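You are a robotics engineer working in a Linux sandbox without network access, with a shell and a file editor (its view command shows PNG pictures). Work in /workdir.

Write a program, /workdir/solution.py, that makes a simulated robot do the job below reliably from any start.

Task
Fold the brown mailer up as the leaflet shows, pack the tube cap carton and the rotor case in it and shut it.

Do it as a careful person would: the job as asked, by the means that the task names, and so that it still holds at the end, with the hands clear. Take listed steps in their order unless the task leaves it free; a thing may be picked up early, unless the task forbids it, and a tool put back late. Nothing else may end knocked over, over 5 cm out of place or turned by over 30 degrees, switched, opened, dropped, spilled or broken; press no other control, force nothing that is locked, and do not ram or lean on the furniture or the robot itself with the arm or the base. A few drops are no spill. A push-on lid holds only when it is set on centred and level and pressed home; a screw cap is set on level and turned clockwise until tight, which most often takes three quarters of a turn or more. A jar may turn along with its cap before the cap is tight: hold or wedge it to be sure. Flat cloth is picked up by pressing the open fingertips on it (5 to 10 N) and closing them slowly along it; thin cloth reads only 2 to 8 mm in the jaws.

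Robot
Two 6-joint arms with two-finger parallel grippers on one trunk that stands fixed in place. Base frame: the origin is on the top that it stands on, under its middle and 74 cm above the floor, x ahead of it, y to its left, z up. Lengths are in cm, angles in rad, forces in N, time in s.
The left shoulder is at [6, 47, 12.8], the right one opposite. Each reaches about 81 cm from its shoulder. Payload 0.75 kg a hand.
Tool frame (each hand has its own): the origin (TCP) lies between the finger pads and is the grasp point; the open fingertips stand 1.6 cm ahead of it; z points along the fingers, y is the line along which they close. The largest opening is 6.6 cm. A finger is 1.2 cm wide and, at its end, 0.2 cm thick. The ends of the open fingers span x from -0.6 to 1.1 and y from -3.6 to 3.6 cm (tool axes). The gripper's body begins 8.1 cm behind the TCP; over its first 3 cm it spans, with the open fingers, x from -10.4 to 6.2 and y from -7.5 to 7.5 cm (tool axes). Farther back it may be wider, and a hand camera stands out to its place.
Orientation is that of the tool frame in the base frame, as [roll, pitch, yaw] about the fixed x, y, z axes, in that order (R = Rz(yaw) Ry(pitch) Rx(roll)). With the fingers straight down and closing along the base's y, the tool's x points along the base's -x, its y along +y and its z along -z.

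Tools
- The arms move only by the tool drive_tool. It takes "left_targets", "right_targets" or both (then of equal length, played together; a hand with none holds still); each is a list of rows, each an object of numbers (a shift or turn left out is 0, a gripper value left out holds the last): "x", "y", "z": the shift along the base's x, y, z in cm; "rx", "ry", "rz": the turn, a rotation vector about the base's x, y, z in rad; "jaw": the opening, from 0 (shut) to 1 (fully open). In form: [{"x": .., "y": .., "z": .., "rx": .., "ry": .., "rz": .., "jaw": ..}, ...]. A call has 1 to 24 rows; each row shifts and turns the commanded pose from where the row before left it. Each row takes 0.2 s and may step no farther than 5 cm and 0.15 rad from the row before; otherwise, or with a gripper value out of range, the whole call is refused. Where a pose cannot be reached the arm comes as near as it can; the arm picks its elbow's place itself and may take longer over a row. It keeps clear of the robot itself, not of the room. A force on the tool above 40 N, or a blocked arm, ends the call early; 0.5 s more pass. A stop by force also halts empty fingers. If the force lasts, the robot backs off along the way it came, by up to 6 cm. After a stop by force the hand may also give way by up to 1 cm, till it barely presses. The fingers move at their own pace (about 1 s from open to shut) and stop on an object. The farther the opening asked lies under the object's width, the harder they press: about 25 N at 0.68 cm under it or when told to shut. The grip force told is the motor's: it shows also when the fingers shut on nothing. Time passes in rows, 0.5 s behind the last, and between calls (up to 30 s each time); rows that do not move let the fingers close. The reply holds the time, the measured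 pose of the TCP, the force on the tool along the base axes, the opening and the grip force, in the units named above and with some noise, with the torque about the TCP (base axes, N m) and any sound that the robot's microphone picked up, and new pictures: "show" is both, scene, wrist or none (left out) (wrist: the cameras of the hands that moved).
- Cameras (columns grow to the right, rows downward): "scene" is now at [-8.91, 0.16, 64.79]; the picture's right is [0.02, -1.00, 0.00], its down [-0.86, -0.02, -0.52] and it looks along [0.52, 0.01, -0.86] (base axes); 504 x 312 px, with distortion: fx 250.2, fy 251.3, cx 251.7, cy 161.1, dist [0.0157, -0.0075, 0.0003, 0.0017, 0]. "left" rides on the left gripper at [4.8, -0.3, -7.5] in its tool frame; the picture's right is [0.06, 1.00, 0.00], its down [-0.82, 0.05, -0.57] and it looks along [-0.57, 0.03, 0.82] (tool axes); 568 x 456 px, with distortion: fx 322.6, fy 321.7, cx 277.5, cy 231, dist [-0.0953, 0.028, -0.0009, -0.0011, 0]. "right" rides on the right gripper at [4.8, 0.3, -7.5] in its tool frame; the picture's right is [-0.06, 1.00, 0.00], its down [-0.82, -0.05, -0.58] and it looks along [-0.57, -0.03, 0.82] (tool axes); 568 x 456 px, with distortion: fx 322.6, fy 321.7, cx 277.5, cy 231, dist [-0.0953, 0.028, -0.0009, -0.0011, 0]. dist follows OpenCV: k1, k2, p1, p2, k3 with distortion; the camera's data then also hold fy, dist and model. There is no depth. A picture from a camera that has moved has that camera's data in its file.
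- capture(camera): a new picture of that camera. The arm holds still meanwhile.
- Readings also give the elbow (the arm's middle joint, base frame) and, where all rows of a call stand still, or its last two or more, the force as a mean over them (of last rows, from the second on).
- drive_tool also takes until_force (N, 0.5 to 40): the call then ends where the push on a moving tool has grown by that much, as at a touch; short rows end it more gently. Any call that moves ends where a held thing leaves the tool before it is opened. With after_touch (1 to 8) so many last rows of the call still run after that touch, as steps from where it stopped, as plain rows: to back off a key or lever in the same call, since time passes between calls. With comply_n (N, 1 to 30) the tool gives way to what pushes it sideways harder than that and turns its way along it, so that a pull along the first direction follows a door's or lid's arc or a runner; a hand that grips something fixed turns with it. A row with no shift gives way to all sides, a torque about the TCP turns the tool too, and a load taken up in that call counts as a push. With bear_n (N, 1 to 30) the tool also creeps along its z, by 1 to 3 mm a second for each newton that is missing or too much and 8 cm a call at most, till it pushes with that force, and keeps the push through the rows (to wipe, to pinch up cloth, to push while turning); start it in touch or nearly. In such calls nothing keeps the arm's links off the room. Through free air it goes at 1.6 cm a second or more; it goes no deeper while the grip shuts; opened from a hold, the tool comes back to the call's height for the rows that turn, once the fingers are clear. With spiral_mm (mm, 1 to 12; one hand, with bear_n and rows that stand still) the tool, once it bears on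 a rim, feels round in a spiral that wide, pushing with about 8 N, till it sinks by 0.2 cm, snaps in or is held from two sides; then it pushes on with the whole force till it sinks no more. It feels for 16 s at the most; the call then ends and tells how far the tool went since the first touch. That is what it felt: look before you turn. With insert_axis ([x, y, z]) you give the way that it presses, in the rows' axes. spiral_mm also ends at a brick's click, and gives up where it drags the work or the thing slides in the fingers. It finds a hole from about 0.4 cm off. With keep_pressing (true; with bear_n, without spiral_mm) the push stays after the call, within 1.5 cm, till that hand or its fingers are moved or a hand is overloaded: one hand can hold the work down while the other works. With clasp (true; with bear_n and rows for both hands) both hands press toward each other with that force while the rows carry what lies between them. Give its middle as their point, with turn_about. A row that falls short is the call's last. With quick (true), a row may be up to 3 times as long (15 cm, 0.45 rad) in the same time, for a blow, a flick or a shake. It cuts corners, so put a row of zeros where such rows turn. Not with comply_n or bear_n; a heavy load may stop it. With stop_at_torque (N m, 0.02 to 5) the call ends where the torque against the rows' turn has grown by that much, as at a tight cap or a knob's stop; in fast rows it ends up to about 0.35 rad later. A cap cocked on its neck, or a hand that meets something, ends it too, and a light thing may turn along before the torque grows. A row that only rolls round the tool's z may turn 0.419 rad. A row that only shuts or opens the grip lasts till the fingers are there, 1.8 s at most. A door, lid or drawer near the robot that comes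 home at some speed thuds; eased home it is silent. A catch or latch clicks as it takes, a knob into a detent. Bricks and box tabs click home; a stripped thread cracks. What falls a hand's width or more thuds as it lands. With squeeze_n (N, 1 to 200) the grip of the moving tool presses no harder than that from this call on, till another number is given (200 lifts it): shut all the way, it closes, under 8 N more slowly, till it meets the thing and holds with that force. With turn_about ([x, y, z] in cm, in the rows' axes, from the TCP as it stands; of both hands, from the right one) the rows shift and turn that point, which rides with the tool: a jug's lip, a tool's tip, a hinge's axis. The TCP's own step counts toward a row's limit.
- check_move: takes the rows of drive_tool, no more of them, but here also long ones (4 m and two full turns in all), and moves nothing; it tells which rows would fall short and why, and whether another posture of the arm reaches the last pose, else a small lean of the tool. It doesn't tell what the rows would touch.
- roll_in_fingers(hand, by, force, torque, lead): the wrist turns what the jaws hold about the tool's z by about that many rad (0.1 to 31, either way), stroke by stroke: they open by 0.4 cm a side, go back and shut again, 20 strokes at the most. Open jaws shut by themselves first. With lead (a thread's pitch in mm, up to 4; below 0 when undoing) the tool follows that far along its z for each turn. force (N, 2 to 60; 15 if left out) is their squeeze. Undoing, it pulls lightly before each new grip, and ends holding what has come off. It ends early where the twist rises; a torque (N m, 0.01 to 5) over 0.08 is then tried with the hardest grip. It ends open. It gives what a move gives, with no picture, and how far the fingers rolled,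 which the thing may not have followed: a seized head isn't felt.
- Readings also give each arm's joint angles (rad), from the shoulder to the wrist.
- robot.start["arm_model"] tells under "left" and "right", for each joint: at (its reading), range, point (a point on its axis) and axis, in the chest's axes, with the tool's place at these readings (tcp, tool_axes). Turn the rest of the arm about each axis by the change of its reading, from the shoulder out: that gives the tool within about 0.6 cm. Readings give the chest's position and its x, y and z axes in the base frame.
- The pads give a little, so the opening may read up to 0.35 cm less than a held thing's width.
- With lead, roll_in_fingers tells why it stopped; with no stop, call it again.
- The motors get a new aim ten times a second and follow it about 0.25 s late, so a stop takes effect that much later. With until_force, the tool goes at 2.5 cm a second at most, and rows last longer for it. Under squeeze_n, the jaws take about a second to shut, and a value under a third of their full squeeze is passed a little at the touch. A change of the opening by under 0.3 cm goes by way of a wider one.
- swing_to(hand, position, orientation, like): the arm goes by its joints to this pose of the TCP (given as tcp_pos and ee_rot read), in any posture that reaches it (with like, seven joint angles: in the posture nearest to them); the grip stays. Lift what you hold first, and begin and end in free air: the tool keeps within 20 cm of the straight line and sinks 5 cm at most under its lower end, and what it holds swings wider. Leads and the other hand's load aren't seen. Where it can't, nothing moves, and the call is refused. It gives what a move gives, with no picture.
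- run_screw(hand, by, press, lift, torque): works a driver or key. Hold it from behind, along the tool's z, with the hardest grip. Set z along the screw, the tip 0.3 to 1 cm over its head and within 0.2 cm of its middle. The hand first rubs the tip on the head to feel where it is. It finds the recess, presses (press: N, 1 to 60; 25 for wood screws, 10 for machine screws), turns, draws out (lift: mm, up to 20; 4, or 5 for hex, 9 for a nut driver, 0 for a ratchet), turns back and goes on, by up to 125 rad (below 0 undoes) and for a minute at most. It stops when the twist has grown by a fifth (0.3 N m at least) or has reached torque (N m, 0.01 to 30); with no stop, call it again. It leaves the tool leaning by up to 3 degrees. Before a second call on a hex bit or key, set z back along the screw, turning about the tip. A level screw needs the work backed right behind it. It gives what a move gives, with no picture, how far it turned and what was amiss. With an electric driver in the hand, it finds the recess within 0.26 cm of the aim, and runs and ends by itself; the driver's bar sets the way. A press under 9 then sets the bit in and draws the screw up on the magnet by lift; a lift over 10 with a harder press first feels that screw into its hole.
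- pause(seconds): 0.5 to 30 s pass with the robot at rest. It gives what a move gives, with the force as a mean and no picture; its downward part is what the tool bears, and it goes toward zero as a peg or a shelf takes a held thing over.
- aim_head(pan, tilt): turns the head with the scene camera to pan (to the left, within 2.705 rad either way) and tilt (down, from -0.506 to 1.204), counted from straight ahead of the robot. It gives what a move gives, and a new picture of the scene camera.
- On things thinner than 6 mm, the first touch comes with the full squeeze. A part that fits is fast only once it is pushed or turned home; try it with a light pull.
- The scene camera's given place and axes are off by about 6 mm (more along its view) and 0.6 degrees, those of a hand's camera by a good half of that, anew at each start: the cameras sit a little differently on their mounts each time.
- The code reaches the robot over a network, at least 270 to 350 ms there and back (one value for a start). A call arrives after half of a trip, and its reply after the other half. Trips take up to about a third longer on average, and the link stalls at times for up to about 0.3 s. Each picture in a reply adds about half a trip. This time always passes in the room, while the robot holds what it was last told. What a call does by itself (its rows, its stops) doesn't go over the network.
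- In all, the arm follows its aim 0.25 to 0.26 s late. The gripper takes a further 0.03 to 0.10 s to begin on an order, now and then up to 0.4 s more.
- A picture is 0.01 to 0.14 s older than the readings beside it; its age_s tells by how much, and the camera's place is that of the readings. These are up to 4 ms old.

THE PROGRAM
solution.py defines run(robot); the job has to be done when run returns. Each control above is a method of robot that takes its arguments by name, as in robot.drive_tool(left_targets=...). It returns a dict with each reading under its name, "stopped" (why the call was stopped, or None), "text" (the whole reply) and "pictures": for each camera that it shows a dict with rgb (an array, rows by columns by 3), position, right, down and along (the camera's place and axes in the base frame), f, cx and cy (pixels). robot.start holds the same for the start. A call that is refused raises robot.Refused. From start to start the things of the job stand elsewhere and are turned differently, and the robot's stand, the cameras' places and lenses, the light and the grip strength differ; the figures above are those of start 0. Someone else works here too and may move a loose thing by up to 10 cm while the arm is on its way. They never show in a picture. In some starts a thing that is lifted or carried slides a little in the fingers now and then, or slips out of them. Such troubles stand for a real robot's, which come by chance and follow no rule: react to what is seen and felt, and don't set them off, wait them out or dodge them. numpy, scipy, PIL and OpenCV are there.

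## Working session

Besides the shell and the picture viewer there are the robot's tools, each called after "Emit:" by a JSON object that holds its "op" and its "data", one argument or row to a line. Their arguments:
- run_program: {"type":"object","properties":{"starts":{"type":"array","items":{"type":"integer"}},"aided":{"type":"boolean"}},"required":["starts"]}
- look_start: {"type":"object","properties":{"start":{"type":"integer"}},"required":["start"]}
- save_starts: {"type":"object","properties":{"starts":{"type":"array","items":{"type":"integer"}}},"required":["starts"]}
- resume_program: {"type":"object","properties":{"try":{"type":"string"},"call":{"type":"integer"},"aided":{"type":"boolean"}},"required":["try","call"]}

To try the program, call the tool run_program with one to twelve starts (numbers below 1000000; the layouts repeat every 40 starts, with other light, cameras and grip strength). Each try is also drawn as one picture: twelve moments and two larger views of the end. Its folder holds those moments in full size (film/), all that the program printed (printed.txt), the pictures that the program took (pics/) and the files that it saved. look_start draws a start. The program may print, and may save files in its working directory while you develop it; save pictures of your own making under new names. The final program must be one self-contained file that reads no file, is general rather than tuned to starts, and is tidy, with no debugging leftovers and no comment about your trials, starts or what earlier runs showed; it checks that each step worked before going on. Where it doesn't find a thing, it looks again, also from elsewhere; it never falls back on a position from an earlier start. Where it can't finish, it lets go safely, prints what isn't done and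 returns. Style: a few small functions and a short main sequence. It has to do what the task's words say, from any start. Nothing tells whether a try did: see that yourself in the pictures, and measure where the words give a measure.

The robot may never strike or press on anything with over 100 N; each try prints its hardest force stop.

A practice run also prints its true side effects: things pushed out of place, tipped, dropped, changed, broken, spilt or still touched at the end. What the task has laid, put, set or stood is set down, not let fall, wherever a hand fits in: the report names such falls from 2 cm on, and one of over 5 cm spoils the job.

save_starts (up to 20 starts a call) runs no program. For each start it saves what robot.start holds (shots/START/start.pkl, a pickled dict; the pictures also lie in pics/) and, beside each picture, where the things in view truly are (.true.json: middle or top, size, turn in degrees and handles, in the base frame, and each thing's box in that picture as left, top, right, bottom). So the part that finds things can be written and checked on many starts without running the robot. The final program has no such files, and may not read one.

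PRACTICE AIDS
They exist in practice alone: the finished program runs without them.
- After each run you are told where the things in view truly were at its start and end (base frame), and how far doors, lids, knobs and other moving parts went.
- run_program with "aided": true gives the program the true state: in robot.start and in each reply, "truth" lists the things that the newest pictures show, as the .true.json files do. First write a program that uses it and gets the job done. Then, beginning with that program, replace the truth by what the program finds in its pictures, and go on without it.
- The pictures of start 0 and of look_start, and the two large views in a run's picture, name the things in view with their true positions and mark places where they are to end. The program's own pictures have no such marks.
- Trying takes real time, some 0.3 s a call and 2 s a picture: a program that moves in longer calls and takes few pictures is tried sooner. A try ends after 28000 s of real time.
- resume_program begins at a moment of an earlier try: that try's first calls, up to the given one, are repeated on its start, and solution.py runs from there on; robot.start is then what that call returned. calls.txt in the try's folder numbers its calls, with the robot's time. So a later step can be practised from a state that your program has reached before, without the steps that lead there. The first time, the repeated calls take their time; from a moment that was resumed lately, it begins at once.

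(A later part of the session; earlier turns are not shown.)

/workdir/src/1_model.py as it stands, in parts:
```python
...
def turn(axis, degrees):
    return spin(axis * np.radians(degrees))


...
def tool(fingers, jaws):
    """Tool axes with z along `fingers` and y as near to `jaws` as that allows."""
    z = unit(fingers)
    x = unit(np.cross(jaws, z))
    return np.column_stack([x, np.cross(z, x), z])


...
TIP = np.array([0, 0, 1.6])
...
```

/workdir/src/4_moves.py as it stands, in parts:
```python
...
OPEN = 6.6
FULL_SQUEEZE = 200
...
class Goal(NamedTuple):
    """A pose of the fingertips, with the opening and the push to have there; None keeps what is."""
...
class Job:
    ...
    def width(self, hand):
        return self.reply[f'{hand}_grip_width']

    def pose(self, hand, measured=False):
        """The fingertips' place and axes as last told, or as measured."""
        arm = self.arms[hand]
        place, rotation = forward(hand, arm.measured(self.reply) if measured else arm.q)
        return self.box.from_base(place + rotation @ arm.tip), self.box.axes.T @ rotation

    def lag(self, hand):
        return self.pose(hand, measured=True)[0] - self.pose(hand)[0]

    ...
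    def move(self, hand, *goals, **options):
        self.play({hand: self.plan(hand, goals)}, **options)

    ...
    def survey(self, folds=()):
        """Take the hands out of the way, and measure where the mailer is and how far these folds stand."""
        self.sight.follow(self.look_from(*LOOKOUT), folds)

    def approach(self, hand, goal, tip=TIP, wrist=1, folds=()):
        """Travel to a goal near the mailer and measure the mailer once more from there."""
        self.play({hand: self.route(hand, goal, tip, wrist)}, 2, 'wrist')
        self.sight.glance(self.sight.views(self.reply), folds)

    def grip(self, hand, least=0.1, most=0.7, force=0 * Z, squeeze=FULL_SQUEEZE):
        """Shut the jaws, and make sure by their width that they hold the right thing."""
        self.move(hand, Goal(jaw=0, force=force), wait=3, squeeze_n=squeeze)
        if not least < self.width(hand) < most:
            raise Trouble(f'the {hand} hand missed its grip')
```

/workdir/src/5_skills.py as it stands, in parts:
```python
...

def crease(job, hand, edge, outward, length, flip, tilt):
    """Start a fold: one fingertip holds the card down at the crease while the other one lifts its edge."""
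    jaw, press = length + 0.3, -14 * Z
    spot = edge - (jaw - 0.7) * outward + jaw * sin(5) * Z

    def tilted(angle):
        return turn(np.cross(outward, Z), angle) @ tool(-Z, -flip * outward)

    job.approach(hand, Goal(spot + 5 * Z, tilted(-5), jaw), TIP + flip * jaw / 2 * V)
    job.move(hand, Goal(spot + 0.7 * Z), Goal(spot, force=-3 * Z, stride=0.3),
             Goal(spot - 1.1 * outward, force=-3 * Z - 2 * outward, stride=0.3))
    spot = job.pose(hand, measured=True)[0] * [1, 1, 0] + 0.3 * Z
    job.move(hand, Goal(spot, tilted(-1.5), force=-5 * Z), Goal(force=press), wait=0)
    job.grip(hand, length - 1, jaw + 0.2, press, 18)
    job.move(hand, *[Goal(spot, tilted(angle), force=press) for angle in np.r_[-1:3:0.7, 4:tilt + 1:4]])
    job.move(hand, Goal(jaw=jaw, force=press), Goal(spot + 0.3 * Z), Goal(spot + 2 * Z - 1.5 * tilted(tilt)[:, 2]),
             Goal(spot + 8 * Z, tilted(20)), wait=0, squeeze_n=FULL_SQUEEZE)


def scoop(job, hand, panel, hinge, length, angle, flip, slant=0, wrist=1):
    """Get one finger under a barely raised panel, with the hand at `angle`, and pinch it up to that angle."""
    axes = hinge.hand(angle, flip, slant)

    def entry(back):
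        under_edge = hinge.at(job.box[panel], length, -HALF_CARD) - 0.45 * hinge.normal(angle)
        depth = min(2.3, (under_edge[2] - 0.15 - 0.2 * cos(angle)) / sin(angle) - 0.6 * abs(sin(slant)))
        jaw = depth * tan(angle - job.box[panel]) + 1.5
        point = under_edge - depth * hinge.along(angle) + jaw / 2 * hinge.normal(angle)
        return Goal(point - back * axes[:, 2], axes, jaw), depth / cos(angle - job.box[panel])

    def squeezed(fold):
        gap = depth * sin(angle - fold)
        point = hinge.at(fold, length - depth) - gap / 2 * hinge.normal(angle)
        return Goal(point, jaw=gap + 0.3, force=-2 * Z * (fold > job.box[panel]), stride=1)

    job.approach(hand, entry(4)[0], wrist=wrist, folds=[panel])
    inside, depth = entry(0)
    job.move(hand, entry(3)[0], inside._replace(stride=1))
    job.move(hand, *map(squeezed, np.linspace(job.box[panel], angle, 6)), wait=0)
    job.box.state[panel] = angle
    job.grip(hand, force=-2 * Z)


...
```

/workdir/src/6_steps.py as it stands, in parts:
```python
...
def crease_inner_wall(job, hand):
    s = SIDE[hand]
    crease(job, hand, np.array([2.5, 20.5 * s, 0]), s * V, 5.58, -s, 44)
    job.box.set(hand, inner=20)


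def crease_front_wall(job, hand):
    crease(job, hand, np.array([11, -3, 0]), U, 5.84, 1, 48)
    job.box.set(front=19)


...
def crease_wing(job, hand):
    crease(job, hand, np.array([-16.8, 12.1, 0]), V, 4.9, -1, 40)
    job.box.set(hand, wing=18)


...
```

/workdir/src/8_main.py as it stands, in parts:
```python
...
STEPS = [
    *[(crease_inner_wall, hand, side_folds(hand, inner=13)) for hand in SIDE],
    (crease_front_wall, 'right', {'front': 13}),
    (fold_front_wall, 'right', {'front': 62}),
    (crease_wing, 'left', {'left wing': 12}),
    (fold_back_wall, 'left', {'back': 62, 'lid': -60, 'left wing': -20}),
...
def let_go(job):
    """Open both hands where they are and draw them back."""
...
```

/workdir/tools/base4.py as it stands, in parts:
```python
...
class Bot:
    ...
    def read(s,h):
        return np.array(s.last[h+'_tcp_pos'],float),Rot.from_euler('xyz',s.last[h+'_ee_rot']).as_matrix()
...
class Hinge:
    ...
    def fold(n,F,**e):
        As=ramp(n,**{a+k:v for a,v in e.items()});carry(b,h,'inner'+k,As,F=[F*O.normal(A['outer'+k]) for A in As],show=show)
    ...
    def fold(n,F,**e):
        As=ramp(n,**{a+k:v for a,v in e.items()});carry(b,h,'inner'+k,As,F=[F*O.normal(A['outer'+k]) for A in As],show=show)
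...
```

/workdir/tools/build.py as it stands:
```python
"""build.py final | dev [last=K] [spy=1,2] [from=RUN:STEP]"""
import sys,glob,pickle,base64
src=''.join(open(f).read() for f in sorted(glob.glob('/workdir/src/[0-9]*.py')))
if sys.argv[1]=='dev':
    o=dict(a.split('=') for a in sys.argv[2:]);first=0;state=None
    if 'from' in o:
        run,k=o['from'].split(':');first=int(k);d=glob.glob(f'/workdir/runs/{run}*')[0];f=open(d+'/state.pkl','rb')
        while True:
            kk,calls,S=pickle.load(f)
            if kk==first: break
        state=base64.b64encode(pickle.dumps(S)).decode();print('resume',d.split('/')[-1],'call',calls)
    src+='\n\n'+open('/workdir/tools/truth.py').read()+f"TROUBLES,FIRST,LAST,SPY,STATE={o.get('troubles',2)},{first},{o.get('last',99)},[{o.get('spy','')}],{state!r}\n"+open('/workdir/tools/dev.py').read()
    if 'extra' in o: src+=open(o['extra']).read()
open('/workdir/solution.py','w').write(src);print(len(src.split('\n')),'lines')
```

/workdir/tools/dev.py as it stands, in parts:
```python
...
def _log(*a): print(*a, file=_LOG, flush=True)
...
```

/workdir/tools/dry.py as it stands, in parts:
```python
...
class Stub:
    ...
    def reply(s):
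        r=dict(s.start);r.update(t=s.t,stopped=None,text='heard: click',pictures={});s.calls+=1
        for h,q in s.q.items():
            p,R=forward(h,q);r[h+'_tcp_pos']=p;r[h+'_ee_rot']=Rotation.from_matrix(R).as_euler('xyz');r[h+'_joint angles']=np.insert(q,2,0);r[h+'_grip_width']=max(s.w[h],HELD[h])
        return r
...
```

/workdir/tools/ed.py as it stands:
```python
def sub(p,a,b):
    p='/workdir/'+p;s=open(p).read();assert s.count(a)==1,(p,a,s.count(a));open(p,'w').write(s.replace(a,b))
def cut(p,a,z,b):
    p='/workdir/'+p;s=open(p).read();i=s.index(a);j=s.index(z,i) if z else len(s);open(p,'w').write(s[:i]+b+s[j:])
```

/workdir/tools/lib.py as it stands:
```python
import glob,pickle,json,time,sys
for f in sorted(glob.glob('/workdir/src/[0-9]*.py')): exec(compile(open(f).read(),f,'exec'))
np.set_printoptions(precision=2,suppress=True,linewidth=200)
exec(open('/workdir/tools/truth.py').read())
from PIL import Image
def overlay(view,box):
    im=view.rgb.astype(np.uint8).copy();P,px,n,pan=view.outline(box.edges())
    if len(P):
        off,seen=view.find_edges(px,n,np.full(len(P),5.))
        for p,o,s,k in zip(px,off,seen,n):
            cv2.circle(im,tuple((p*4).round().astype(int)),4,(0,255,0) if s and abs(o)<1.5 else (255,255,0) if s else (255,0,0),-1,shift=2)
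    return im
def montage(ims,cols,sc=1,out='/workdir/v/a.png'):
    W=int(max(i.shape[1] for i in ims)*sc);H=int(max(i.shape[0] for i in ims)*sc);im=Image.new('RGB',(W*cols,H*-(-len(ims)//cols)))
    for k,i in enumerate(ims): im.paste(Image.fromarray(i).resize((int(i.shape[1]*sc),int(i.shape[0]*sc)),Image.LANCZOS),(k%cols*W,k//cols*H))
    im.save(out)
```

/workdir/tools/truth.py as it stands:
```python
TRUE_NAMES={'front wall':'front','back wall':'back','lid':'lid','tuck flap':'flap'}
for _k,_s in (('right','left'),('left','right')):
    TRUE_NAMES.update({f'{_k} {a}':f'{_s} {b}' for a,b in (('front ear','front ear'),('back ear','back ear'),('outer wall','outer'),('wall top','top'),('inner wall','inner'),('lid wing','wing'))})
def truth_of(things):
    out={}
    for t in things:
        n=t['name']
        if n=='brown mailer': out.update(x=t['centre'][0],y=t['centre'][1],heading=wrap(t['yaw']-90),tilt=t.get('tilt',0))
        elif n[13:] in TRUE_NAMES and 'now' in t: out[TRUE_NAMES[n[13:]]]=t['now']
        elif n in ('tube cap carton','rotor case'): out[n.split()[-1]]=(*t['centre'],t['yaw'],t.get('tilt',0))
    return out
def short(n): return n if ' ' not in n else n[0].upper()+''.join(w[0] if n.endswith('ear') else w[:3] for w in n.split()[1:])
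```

Emit:
{"op": "run_program", "data": {
  "starts": [19,25,3,36],
  "aided": true
}}

```text
start 19: the program ran to its end; ended at 337 s after 110 calls; force stops 1, the hardest at 42 N; side effects: none; picture: runs/064_start19/film.png
truly, at the start (base frame, cm): brown mailer middle [13.2, 2.3, 0.2], turned 92.0 degrees; tube cap carton middle [18.2, 34.1, 0.9], turned -81.0 degrees; brown mailer inside top [12.8, 2.2, 0.3], turned 92.0 degrees; rotor case middle [7.0, -33.0, 0.9], turned 152.0 degrees; brown mailer left front ear middle [21.5, -7.7, 0.2], turned to -0.0 degrees (shut 90.0, open 0.0); brown mailer front wall middle [21.2, 2.6, 0.2], turned to 0.0 degrees (shut 90.0, open 0.0); brown mailer left outer wall middle [13.6, -9.0, 0.2], turned to -0.0 degrees (shut 90.0, open 0.0); brown mailer left wall top middle [13.7, -12.3, 0.2], turned to -0.0 degrees (shut 90.0, open 0.0); brown mailer left inner wall middle [13.8, -15.5, 0.2], turned to -0.0 degrees (shut 90.0, open 0.0); brown mailer right front ear middle [20.7, 12.8, 0.2], turned to -0.0 degrees (shut 90.0, open 0.0); brown mailer left back ear middle [5.6, -8.3, 0.2], turned to 0.0 degrees (shut 90.0, open 0.0); brown mailer right outer wall middle [12.7, 13.5, 0.2], turned to -0.0 degrees (shut 90.0, open 0.0); brown mailer back wall middle [5.0, 1.9, 0.2], turned to -0.0 degrees (shut 90.0, open 0.0); brown mailer right inner wall middle [12.5, 20.0, 0.2], turned to -0.0 degrees (shut 90.0, open 0.0); brown mailer right wall top middle [12.6, 16.8, 0.2], turned to -0.0 degrees (shut 90.0, open 0.0); brown mailer right back ear middle [4.8, 12.2, 0.2], turned to 0.0 degrees (shut 90.0, open 0.0)
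truly, at the end (base frame, cm): brown mailer middle [22.0, -0.6, 0.2], turned 88.0 degrees; tube cap carton middle [18.2, 34.1, 0.9], turned -81.0 degrees; brown mailer inside top [21.6, -0.6, 0.3], turned 88.0 degrees; rotor case middle [7.0, -33.0, 0.9], turned 152.0 degrees; brown mailer right inner wall middle [22.7, 17.1, 0.2], turned to 0.0 degrees (shut 90.0, open 0.0); brown mailer left inner wall middle [21.3, -18.4, 0.2], turned to -0.1 degrees (shut 90.0, open 0.0); brown mailer left wall top middle [21.4, -15.2, 0.2], turned to 0.5 degrees (shut 90.0, open 0.0); brown mailer right wall top middle [22.6, 13.9, 0.2], turned to 0.7 degrees (shut 90.0, open 0.0); brown mailer left front ear middle [29.6, -11.2, 0.2], turned to 1.0 degrees (shut 90.0, open 0.0); brown mailer right front ear middle [30.3, 9.3, 0.2], turned to 0.3 degrees (shut 90.0, open 0.0); brown mailer left outer wall middle [21.6, -11.9, 0.2], turned to -0.0 degrees (shut 90.0, open 0.0); brown mailer right outer wall middle [22.4, 10.7, 0.2], turned to -0.0 degrees (shut 90.0, open 0.0); brown mailer right back ear middle [14.4, 9.9, 0.2], turned to 0.4 degrees (shut 90.0, open 0.0); brown mailer left back ear middle [13.7, -10.6, 0.2], turned to 0.4 degrees (shut 90.0, open 0.0); brown mailer front wall middle [30.1, -0.9, 0.2], turned to 0.1 degrees (shut 90.0, open 0.0); brown mailer right lid wing middle [6.3, 9.3, 0.2], turned to 0.2 degrees (shut 90.0, open 0.0)
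truly, parts that move: brown mailer left front ear turns from 90 (shut) to 0 (open) degrees: -0 at the start, -0 to 1.5 on the way, 1 at the end; brown mailer front wall turns from 90 (shut) to 0 (open) degrees: 0 at the start, -3.7 to 13.2 on the way, 0.1 at the end; brown mailer left outer wall turns from 90 (shut) to 0 (open) degrees: -0 at the start, -0.1 to 0.4 on the way, -0 at the end; brown mailer left wall top turns from 90 (shut) to 0 (open) degrees: -0 at the start, -0 to 1 on the way, 0.5 at the end; brown mailer left inner wall turns from 90 (shut) to 0 (open) degrees: -0 at the start, -0.1 to 0.1 on the way, -0.1 at the end; brown mailer right front ear turns from 90 (shut) to 0 (open) degrees: -0 at the start, -0 to 0.3 on the way, 0.3 at the end; brown mailer left back ear turns from 90 (shut) to 0 (open) degrees: 0 at the start, 0 to 0.5 on the way, 0.4 at the end; brown mailer right outer wall turns from 90 (shut) to 0 (open) degrees: -0 at the start, -0.3 to 0.1 on the way, -0 at the end

start 25: the program ran to its end; ended at 342 s after 111 calls; force stops 1, the hardest at 40 N; side effects: none; picture: runs/064_start25/film.png
truly, at the start (base frame, cm): brown mailer middle [23.4, 3.7, 0.2], turned 76.0 degrees; tube cap carton middle [1.4, 23.2, 0.9], turned -107.0 degrees; brown mailer inside top [23.0, 3.8, 0.3], turned 76.0 degrees; rotor case middle [4.2, -16.1, 0.9], turned -4.0 degrees; brown mailer left front ear middle [28.7, -8.1, 0.2], turned to -0.0 degrees (shut 90.0, open 0.0); brown mailer front wall middle [31.2, 1.8, 0.2], turned to 0.0 degrees (shut 90.0, open 0.0); brown mailer left outer wall middle [20.7, -7.3, 0.2], turned to -0.0 degrees (shut 90.0, open 0.0); brown mailer left wall top middle [20.0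, -10.5, 0.2], turned to -0.0 degrees (shut 90.0, open 0.0); brown mailer left inner wall middle [19.2, -13.6, 0.2], turned to -0.0 degrees (shut 90.0, open 0.0); brown mailer right inner wall middle [27.6, 21.0, 0.2], turned to -0.0 degrees (shut 90.0, open 0.0); brown mailer right wall top middle [26.8, 17.9, 0.2], turned to -0.0 degrees (shut 90.0, open 0.0); brown mailer right front ear middle [33.5, 11.8, 0.2], turned to -0.0 degrees (shut 90.0, open 0.0); brown mailer right outer wall middle [26.0, 14.7, 0.2], turned to -0.0 degrees (shut 90.0, open 0.0); brown mailer left back ear middle [13.3, -4.4, 0.2], turned to 0.0 degrees (shut 90.0, open 0.0); brown mailer back wall middle [15.5, 5.6, 0.2], turned to -0.0 degrees (shut 90.0, open 0.0); brown mailer right back ear middle [18.1, 15.5, 0.2], turned to 0.0 degrees (shut 90.0, open 0.0)
truly, at the end (base frame, cm): brown mailer middle [21.9, 1.4, 0.2], turned 88.0 degrees; tube cap carton middle [1.4, 23.2, 0.9], turned -107.0 degrees; brown mailer inside top [21.5, 1.4, 0.3], turned 88.0 degrees; rotor case middle [4.8, -21.2, 0.9], turned -1.0 degrees; brown mailer right inner wall middle [22.5, 19.2, 0.2], turned to 0.1 degrees (shut 90.0, open 0.0); brown mailer right wall top middle [22.4, 16.0, 0.2], turned to -0.1 degrees (shut 90.0, open 0.0); brown mailer left inner wall middle [21.3, -16.3, 0.2], turned to -0.1 degrees (shut 90.0, open 0.0); brown mailer right front ear middle [30.2, 11.4, 0.2], turned to 0.6 degrees (shut 90.0, open 0.0); brown mailer right outer wall middle [22.3, 12.7, 0.2], turned to 0.0 degrees (shut 90.0, open 0.0); brown mailer left wall top middle [21.4, -13.1, 0.2], turned to 0.3 degrees (shut 90.0, open 0.0); brown mailer left front ear middle [29.5, -9.1, 0.2], turned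 to 0.8 degrees (shut 90.0, open 0.0); brown mailer left outer wall middle [21.5, -9.9, 0.2], turned to 0.0 degrees (shut 90.0, open 0.0); brown mailer right back ear middle [14.3, 11.9, 0.2], turned to 0.1 degrees (shut 90.0, open 0.0); brown mailer left back ear middle [13.6, -8.5, 0.2], turned to 0.6 degrees (shut 90.0, open 0.0); brown mailer front wall middle [29.9, 1.2, 0.2], turned to 0.5 degrees (shut 90.0, open 0.0); brown mailer right lid wing middle [6.1, 11.3, 0.2], turned to 0.5 degrees (shut 90.0, open 0.0)
truly, parts that move: brown mailer left front ear turns from 90 (shut) to 0 (open) degrees: -0 at the start, -0 to 1.4 on the way, 0.8 at the end; brown mailer front wall turns from 90 (shut) to 0 (open) degrees: 0 at the start, 0 to 13.5 on the way, 0.5 at the end; brown mailer left outer wall turns from 90 (shut) to 0 (open) degrees: -0 at the start, -0.1 to 0.6 on the way, 0 at the end; brown mailer left wall top turns from 90 (shut) to 0 (open) degrees: -0 at the start, -0 to 0.6 on the way, 0.3 at the end; brown mailer left inner wall turns from 90 (shut) to 0 (open) degrees: -0 at the start, -0.1 to -0 on the way, -0.1 at the end; brown mailer right inner wall turns from 90 (shut) to 0 (open) degrees: -0 at the start, -0.1 to 13.4 on the way, 0.1 at the end; brown mailer right wall top turns from 90 (shut) to 0 (open) degrees: -0 at the start, -0.9 to 0.7 on the way, -0.1 at the end; brown mailer right front ear turns from 90 (shut) to 0 (open) degrees: -0 at the start, -0 to 0.9 on the way, 0.6 at the end

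start 3: the program ran to its end; ended at 300 s after 94 calls; force stops 1, the hardest at 40 N; side effects: none; picture: runs/064_start3/film.png
truly, at the start (base frame, cm): brown mailer middle [13.5, -1.0, 0.2], turned 103.0 degrees; tube cap carton middle [11.0, 30.9, 0.9], turned -15.0 degrees; brown mailer inside top [13.1, -1.0, 0.3], turned 103.0 degrees; rotor case middle [3.5, -23.1, 0.9], turned -10.0 degrees; brown mailer left front ear middle [23.5, -9.2, 0.2], turned to -0.0 degrees (shut 90.0, open 0.0); brown mailer front wall middle [21.4, 0.8, 0.2], turned to 0.0 degrees (shut 90.0, open 0.0); brown mailer left wall top middle [16.7, -15.2, 0.2], turned to -0.0 degrees (shut 90.0, open 0.0); brown mailer left outer wall middle [16.0, -12.0, 0.2], turned to -0.0 degrees (shut 90.0, open 0.0); brown mailer left inner wall middle [17.4, -18.3, 0.2], turned to -0.0 degrees (shut 90.0, open 0.0); brown mailer right front ear middle [19.0, 10.8, 0.2], turned to -0.0 degrees (shut 90.0, open 0.0); brown mailer left back ear middle [8.0, -12.7, 0.2], turned to 0.0 degrees (shut 90.0, open 0.0); brown mailer right outer wall middle [11.0, 10.1, 0.2], turned to -0.0 degrees (shut 90.0, open 0.0); brown mailer right wall top middle [10.3, 13.3, 0.2], turned to -0.0 degrees (shut 90.0, open 0.0); brown mailer right inner wall middle [9.6, 16.4, 0.2], turned to -0.0 degrees (shut 90.0, open 0.0); brown mailer back wall middle [5.6, -2.7, 0.2], turned to -0.0 degrees (shut 90.0, open 0.0); brown mailer left lid wing middle [-0.1, -13.6, 0.2], turned to 0.0 degrees (shut 90.0, open 0.0)
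truly, at the end (base frame, cm): brown mailer middle [21.2, 0.0, 0.2], turned 89.0 degrees; tube cap carton middle [11.0, 30.9, 0.9], turned -15.0 degrees; brown mailer inside top [20.8, 0.0, 0.3], turned 89.0 degrees; rotor case middle [3.5, -23.1, 0.9], turned -10.0 degrees; brown mailer right inner wall middle [21.6, 17.8, 0.2], turned to 0.1 degrees (shut 90.0, open 0.0); brown mailer left inner wall middle [20.7, -17.8, 0.2], turned to -0.0 degrees (shut 90.0, open 0.0); brown mailer right wall top middle [21.5, 14.6, 0.2], turned to -0.0 degrees (shut 90.0, open 0.0); brown mailer left front ear middle [28.9, -10.4, 0.2], turned to 0.8 degrees (shut 90.0, open 0.0); brown mailer right front ear middle [29.4, 10.0, 0.2], turned to 0.4 degrees (shut 90.0, open 0.0); brown mailer left wall top middle [20.8, -14.6, 0.2], turned to 0.3 degrees (shut 90.0, open 0.0); brown mailer right outer wall middle [21.5, 11.3, 0.2], turned to -0.0 degrees (shut 90.0, open 0.0); brown mailer left outer wall middle [20.9, -11.3, 0.2], turned to -0.0 degrees (shut 90.0, open 0.0); brown mailer right back ear middle [13.5, 10.5, 0.2], turned to 0.4 degrees (shut 90.0, open 0.0); brown mailer left back ear middle [12.9, -10.0, 0.2], turned to 0.6 degrees (shut 90.0, open 0.0); brown mailer front wall middle [29.2, -0.2, 0.2], turned to 0.2 degrees (shut 90.0, open 0.0); brown mailer right lid wing middle [5.3, 9.8, 0.2], turned to 0.3 degrees (shut 90.0, open 0.0)
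truly, parts that move: brown mailer left front ear turns from 90 (shut) to 0 (open) degrees: -0 at the start, -0 to 2.1 on the way, 0.8 at the end; brown mailer front wall turns from 90 (shut) to 0 (open) degrees: 0 at the start, -4 to 13.8 on the way, 0.2 at the end; brown mailer left wall top turns from 90 (shut) to 0 (open) degrees: -0 at the start, -0 to 1.2 on the way, 0.3 at the end; brown mailer left outer wall turns from 90 (shut) to 0 (open) degrees: -0 at the start, -0.1 to 0.8 on the way, -0 at the end; brown mailer left inner wall turns from 90 (shut) to 0 (open) degrees: -0 at the start, -0.1 to -0 on the way, -0 at the end; brown mailer right front ear turns from 90 (shut) to 0 (open) degrees: -0 at the start, -0 to 0.6 on the way, 0.4 at the end; brown mailer left back ear turns from 90 (shut) to 0 (open) degrees: 0 at the start, 0 to 0.6 on the way, 0.6 at the end; brown mailer right outer wall turns from 90 (shut) to 0 (open) degrees: -0 at the start, -0.5 to 0.3 on the way, -0 at the end

start 36: the program ran to its end; ended at 349 s after 114 calls; force stops 2, the hardest at 44 N; side effects: none; picture: runs/064_start36/film.png
truly, at the start (base frame, cm): brown mailer middle [16.3, -9.4, 0.2], turned 105.0 degrees; tube cap carton middle [0.0, 23.3, 0.9], turned -102.0 degrees; brown mailer inside top [15.9, -9.5, 0.3], turned 105.0 degrees; rotor case middle [7.6, -31.3, 0.9], turned 63.0 degrees; brown mailer left inner wall middle [21.0, -26.6, 0.2], turned to -0.0 degrees (shut 90.0, open 0.0); brown mailer left wall top middle [20.2, -23.5, 0.2], turned to -0.0 degrees (shut 90.0, open 0.0); brown mailer left front ear middle [26.7, -17.2, 0.2], turned to -0.0 degrees (shut 90.0, open 0.0); brown mailer left outer wall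 middle [19.3, -20.3, 0.2], turned to -0.0 degrees (shut 90.0, open 0.0); brown mailer left back ear middle [11.3, -21.4, 0.2], turned to 0.0 degrees (shut 90.0, open 0.0); brown mailer front wall middle [24.1, -7.3, 0.2], turned to 0.0 degrees (shut 90.0, open 0.0); brown mailer left lid wing middle [3.3, -22.7, 0.2], turned to 0.0 degrees (shut 90.0, open 0.0); brown mailer back wall middle [8.5, -11.5, 0.2], turned to -0.0 degrees (shut 90.0, open 0.0)
truly, at the end (base frame, cm): brown mailer middle [22.8, 0.2, 0.2], turned 88.0 degrees; tube cap carton middle [0.0, 23.3, 0.9], turned -102.0 degrees; brown mailer inside top [22.4, 0.2, 0.3], turned 88.0 degrees; rotor case middle [7.6, -31.3, 0.9], turned 63.0 degrees; brown mailer right inner wall middle [23.5, 18.0, 0.2], turned to 0.0 degrees (shut 90.0, open 0.0); brown mailer left inner wall middle [22.1, -17.5, 0.2], turned to -0.1 degrees (shut 90.0, open 0.0); brown mailer right wall top middle [23.4, 14.8, 0.2], turned to 0.6 degrees (shut 90.0, open 0.0); brown mailer left wall top middle [22.2, -14.3, 0.2], turned to 0.4 degrees (shut 90.0, open 0.0); brown mailer left front ear middle [30.4, -10.3, 0.2], turned to 0.8 degrees (shut 90.0, open 0.0); brown mailer right front ear middle [31.1, 10.2, 0.2], turned to 0.2 degrees (shut 90.0, open 0.0); brown mailer right outer wall middle [23.2, 11.5, 0.2], turned to 0.0 degrees (shut 90.0, open 0.0); brown mailer left outer wall middle [22.4, -11.1, 0.2], turned to -0.0 degrees (shut 90.0, open 0.0); brown mailer right back ear middle [15.2, 10.8, 0.2], turned to 0.2 degrees (shut 90.0, open 0.0); brown mailer left back ear middle [14.4, -9.7, 0.2], turned to 0.3 degrees (shut 90.0, open 0.0); brown mailer front wall middle [30.9, -0.1, 0.2], turned to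 0.0 degrees (shut 90.0, open 0.0); brown mailer right lid wing middle [7.1, 10.2, 0.2], turned to 0.1 degrees (shut 90.0, open 0.0)
truly, parts that move: brown mailer left inner wall turns from 90 (shut) to 0 (open) degrees: -0 at the start, -0.1 to -0 on the way, -0.1 at the end; brown mailer left wall top turns from 90 (shut) to 0 (open) degrees: -0 at the start, -0 to 0.7 on the way, 0.4 at the end; brown mailer left front ear turns from 90 (shut) to 0 (open) degrees: -0 at the start, -0 to 0.9 on the way, 0.8 at the end; brown mailer left outer wall turns from 90 (shut) to 0 (open) degrees: -0 at the start, -0.1 to 0.3 on the way, -0 at the end; brown mailer left back ear turns from 90 (shut) to 0 (open) degrees: 0 at the start, 0 to 0.3 on the way, 0.3 at the end; brown mailer front wall turns from 90 (shut) to 0 (open) degrees: 0 at the start, -4.4 to 1 on the way, 0 at the end; brown mailer left lid wing turns from 90 (shut) to 0 (open) degrees: 0 at the start, 0 to 0.2 on the way, 0.2 at the end; brown mailer back wall turns from 90 (shut) to 0 (open) degrees: -0 at the start, -0.1 to 0.5 on the way, 0 at the end
```

```bash
cd /workdir; for d in runs/064*; do echo "## $d"; grep -E "PROBE|^!" $d/log.txt | sed -E 's/stopped.*/STOP/' | cut -c7-120; done; cat tools/show.py | head -40
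```

```text
## runs/064_start19
front base #15 lag -0.18 -0.26 w 6.33 0.72 F 30 8 wall 0.6
front gap #19 lag 0.04 1.66 w 0.00 0.00 F 24 17 wall -0.1
front slow #23 lag -0.08 -0.35 w 5.97 2.01 F 26 3 wall 0.1
front t2.6 #27 lag -0.09 1.38 w 0.00 0.00 F 23 15 wall -0.9
front co2.6 #31 lag -0.20 -0.64 w 6.06 5.22 F 24 15 wall 13.2
front t3.2 #35 lag -0.10 -0.39 w 6.03 1.95 F 25 4 wall 0.1
left  gap #43 lag 0.21 -0.05 w 5.70 5.64 F 23 19 wall 12.7
left  slow #47 lag 0.17 -0.04 w 5.67 5.52 F 25 20 wall 13.2
left  t2.6 #51 lag 0.30 0.10 w 5.61 5.37 F 22 20 wall 13.9
left  co2.6 #55 lag 0.23 0.36 w 3.60 0.00 F 17 15 wall 0.5
t3.2 STOP
## runs/064_start25
front base #18 lag -0.26 -0.30 w 6.48 1.98 F 29 12 wall 0.7
gap STOP
front slow #26 lag -0.01 -0.30 w 5.89 0.00 F 27 10 wall 0.1
front t2.6 #30 lag -0.07 1.84 w 0.06 0.00 F 22 14 wall -0.0
front co2.6 #34 lag 0.06 -0.35 w 5.64 5.61 F 22 15 wall 13.5
front t3.2 #38 lag 0.03 0.01 w 6.45 0.00 F 23 8 wall 0.1
left  gap #46 lag 0.26 0.02 w 5.61 5.58 F 23 22 wall 12.6
left  slow #50 lag 0.33 -0.02 w 5.55 5.49 F 23 18 wall 12.8
left  t2.6 #54 lag 0.37 0.09 w 5.55 5.36 F 23 20 wall 13.4
left  co2.6 #58 lag 0.50 0.17 w 5.42 5.39 F 13 22 wall 13.4
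left  t3.2 #62 lag 0.34 0.39 w 5.86 0.00 F 23 8 wall 0.3
## runs/064_start3
base STOP
front gap #21 lag 0.04 -0.21 w 5.96 2.36 F 26 11 wall 0.1
front slow #25 lag -0.06 1.35 w 0.00 0.00 F 21 16 wall -0.2
front t2.6 #29 lag -0.19 1.24 w 0.00 0.00 F 23 16 wall -0.2
front co2.6 #33 lag -0.12 -0.50 w 6.05 5.67 F 23 13 wall 13.7
front t3.2 #37 lag -0.18 -0.36 w 6.16 5.62 F 26 15 wall 13.8
left  gap #42 lag 0.30 -0.03 w 5.54 5.51 F 22 21 wall 13.1
left  slow #46 lag 0.31 -0.06 w 5.44 5.42 F 22 22 wall 12.6
left  t2.6 #50 lag 0.28 0.04 w 5.44 5.42 F 25 22 wall 13.0
left  co2.6 #54 lag 0.32 0.17 w 3.31 0.00 F 16 14 wall 0.6
left  t3.2 #58 lag 0.29 0.40 w 6.43 5.63 F 32 19 wall 13.2
## runs/064_start36
front base #15 lag -0.25 -0.29 w 6.46 0.94 F 26 8 wall 1.0
front gap #19 lag -0.13 1.06 w 0.02 0.00 F 21 15 wall -0.1
front slow #23 lag -0.02 -0.17 w 6.26 0.00 F 25 8 wall -0.0
front t2.6 #27 lag -0.16 -0.23 w 6.42 0.00 F 22 10 wall -0.0
front co2.6 #31 lag -0.10 -0.46 w 6.43 0.00 F 21 11 wall -1.8
front t3.2 #35 lag -0.19 -1.01 w 4.62 0.00 F 29 10 wall -0.7
left  gap #43 lag 0.25 0.02 w 5.63 2.19 F 21 10 wall 1.3
left  slow #47 lag 0.20 0.84 w 5.18 0.00 F 34 9 wall 0.1
t2.6 STOP
left  co2.6 #55 lag 0.37 0.58 w 4.62 1.14 F 16 7 wall 0.1
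t3.2 STOP
"""show.py RUN n[cams] ... : overlay of the belief at snapshot time; e.g. 17l 18lrs"""
exec(open('/workdir/tools/lib.py').read())
d=glob.glob(f'/workdir/runs/{sys.argv[1]}')[0];ims=[];sc=1;cols=3
for a in sys.argv[2:]:
    if a[0]=='x': sc=float(a[1:]);continue
    if a[0]=='c': cols=int(a[1:]);continue
    n,c=re.match(r'(\d+)(\w*)',a).groups();s=pickle.load(open(f'{d}/snap{int(n):03d}.pkl','rb'));b=Mailer();b.state=s['box']
    for cam in sorted(s['reply']['pictures']):
        if not c or cam[0] in c:
            v=View(cam,s['reply'],s['errors'],s['table']);im=v.rgb.astype(np.uint8) if 'n' in c else overlay(v,b);im=np.ascontiguousarray(im);cv2.putText(im,f'{n}{cam[0]}',(3,14),0,.5,(255,0,0),1);ims.append(im)
montage(ims,min(cols,len(ims)),sc)
```

```bash
cd /workdir && python3 tools/show.py 064_start19 15rn 16rn 19rn 20rn 23rn 24rn c2 x.9 && cp v/a.png v/b.png && python3 tools/show.py 064_start36 23rn 24rn 25rn 43ln 44ln 45ln c3 x.8
```

```text
(no output)
```

View /workdir/v/b.png

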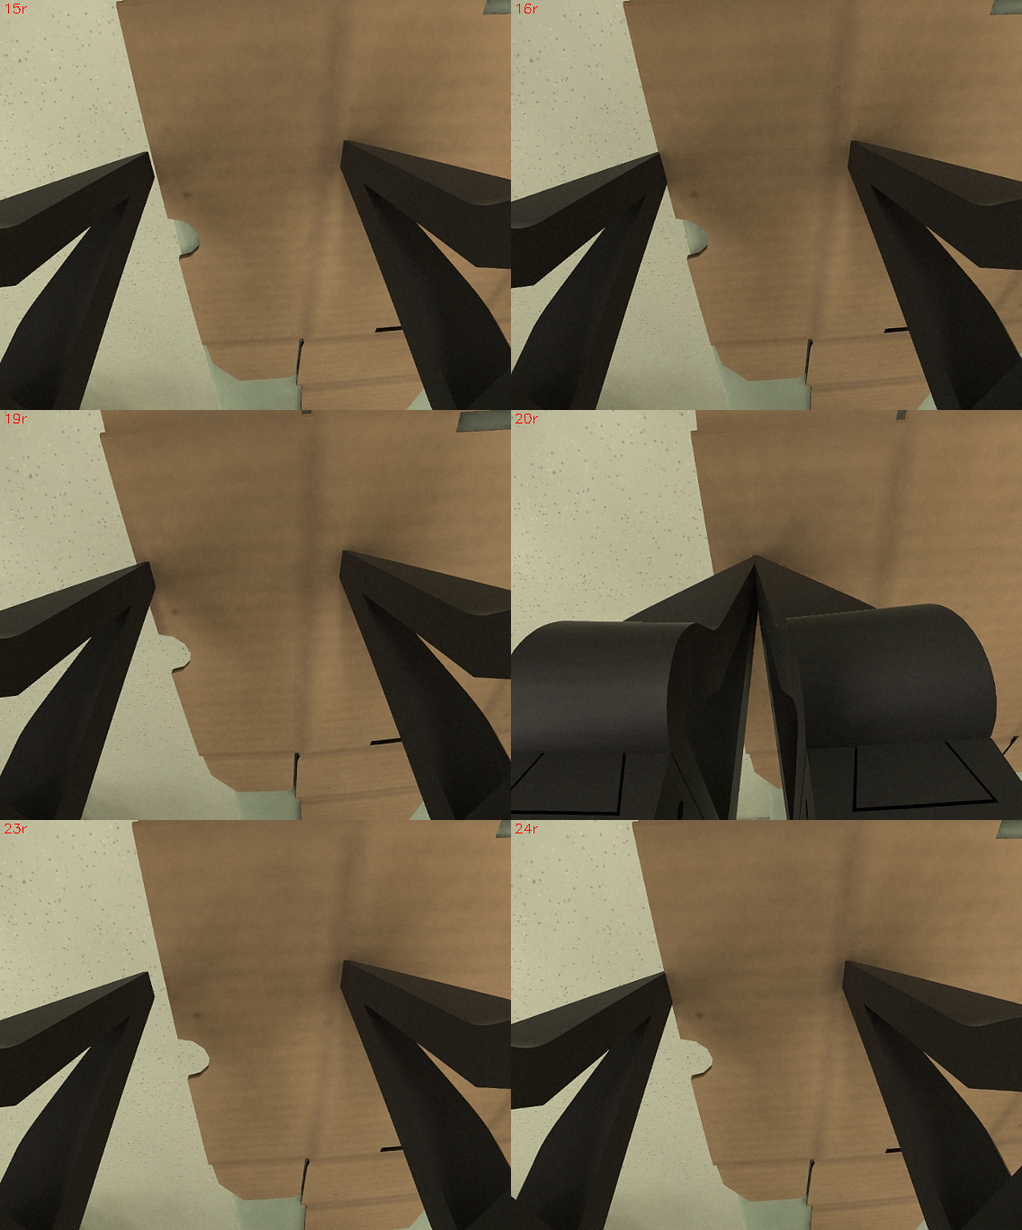

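View /workdir/v/a.png

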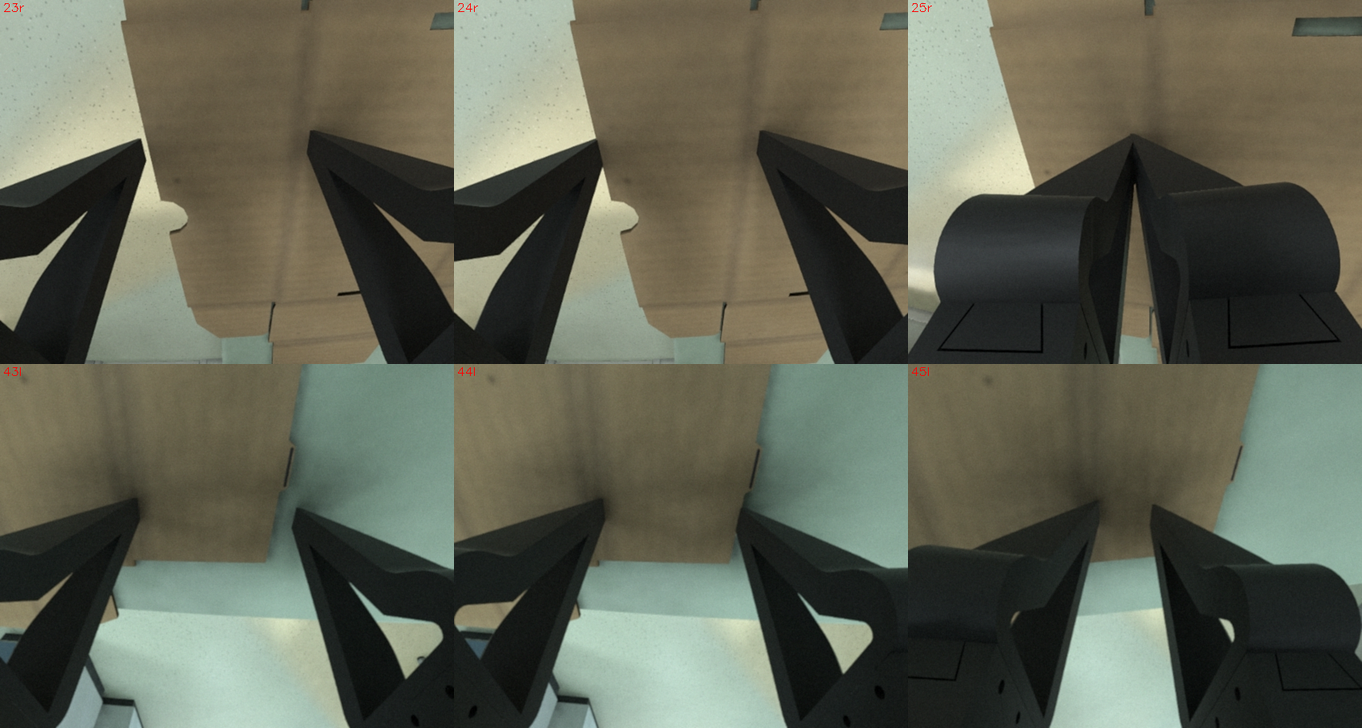

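```bash
cd /workdir && cat > /tmp/e.py <<'EOF'
exec(open('/workdir/tools/ed.py').read())
cut('src/5_skills.py','def crease(','def scoop(','''def crease(job, hand, edge, outward, length, flip, fold, squeeze=12, lift=0.6):
    """Start a fold: one fingertip holds the card down while the other one lifts its edge."""
    jaw, press = min(OPEN, length + 0.9), -15 * Z
    spot = edge - (jaw - 0.6) * outward + 0.3 * Z

    def tilted(angle):
        return turn(np.cross(outward, Z), angle) @ tool(-Z, -flip * outward)

    # Touching down with each fingertip in turn tells the tilt at which the outer one is as low as it can be.
    job.approach(hand, Goal(spot + 5 * Z, tilted(-5.5), jaw), TIP + flip * jaw / 2 * V)
    job.move(hand, Goal(spot + Z), Goal(spot, force=-5 * Z, stride=0.4), wait=2)
    point, axes = job.pose(hand, measured=True)
    job.move(hand, Goal(axes=tilted(1), force=-8 * Z), wait=2)
    step = point[2] - flip * jaw * axes[2, 1] - job.pose(hand, measured=True)[0][2]
    level = np.degrees(step / jaw) + lift
    job.move(hand, Goal(axes=tilted(level), force=press), wait=0)
    job.grip(hand, length - 0.9, jaw + 0.2, press, squeeze)
    job.arms[hand].tip = TIP + flip * job.width(hand) / 2 * V
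    spot = job.pose(hand)[0] + job.lag(hand) * [1, 1, 0]
    job.move(hand, *[Goal(spot, tilted(level + angle), force=press) for angle in np.r_[0.6, 1.5, 3:fold + 1:4]])
    job.move(hand, Goal(jaw=min(OPEN, job.width(hand) + 0.5), force=press), Goal(spot + 0.3 * Z),
             Goal(spot + 2 * Z - 1.5 * tilted(fold)[:, 2]), Goal(spot + 8 * Z, tilted(20)),
             wait=0, squeeze_n=FULL_SQUEEZE)


''')
sub('src/6_steps.py',"5.58, -s, 44)","5.58, -s, 47)")
sub('src/6_steps.py',"5.84, 1, 48)","5.84, 1, 51)")
sub('src/6_steps.py',"4.9, -1, 40)","4.9, -1, 43)")
sub('src/4_moves.py',"Goal(jaw=0, force=force), wait=3,","Goal(jaw=0, force=force), wait=1,")
EOF
python3 /tmp/e.py; cat > tools/x_crease.py <<'EOF'

def _probe(job, hand, edge, outward, fold, flip, name, P=15, N=12, lift=0.6):
    jaw, press = OPEN, -P * Z
    spot = edge - (jaw - 0.6) * outward + 0.3 * Z
    tilted = lambda a: turn(np.cross(outward, Z), a) @ tool(-Z, -flip * outward)
    job.approach(hand, Goal(spot + 5 * Z, tilted(-5.5), jaw), TIP + flip * jaw / 2 * V)
    job.move(hand, Goal(spot + Z), Goal(spot, force=-5 * Z, stride=0.4), wait=2)
    point, axes = job.pose(hand, measured=True)
    job.move(hand, Goal(axes=tilted(1), force=-8 * Z), wait=2); zA = job.pose(hand, measured=True)[0][2]
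    level = np.degrees((point[2] - flip * jaw * axes[2, 1] - zA) / jaw) + lift
    job.move(hand, Goal(axes=tilted(level), force=press), wait=0); l0 = job.lag(hand) @ outward
    job.move(hand, Goal(jaw=0, force=press), wait=1, squeeze_n=N); w0 = job.width(hand); f0 = norm(job.reply[hand + '_contact_force']); l1 = job.lag(hand) @ outward
    job.arms[hand].tip = TIP + flip * job.width(hand) / 2 * V
    spot = job.pose(hand)[0] + job.lag(hand) * [1, 1, 0]
    job.move(hand, *[Goal(spot, tilted(level + a), force=press) for a in (0.6, 1.5, 3, 7, 11, 13.5)], show='wrist', wait=3)
    T = truth_of(job.reply['truth']); w1 = job.width(hand)
    _log(f"PROBE {fold[:5]} {name} #{_D['n']} zA {zA:.2f} t* {level - lift:.1f} lag {l0:.2f} {l1:.2f} w {w0:.2f} {w1:.2f} F {f0:.0f} {norm(job.reply[hand + '_contact_force']):.0f} wall {T.get(fold)}")
    job.move(hand, Goal(spot + (0 if w1 > 4 else 1) * Z, tilted(0), force=-6 * Z * (w1 > 4)), Goal(jaw=OPEN, force=-3 * Z * (w1 > 4)), Goal(jaw=OPEN), Goal(spot + 5 * Z), wait=0, squeeze_n=FULL_SQUEEZE)
    if w1 < 5: job.survey()
def crease_inner_wall(job, hand):
    V_ = (('base', {}), ('N9', dict(N=9)), ('l0', dict(lift=0)), ('l1.2', dict(lift=1.2)))
    for h, args in (('right', (np.array([11, -3, 0]), U, 'front', 1)), ('left', (np.array([2.5, 20.5, 0]), V, 'left inner', -1))):
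        for name, kw in V_:
            try: _probe(job, h, *args, name, **kw)
            except Trouble as t: _log('PROBE', name, t); let_go(job); job.survey()
        job.survey()
    raise SystemExit
STEPS[0] = (crease_inner_wall, *STEPS[0][1:])
EOF
python3 tools/build.py dev troubles=3 last=3 extra=tools/x_crease.py
```

```text
1472 lines
```

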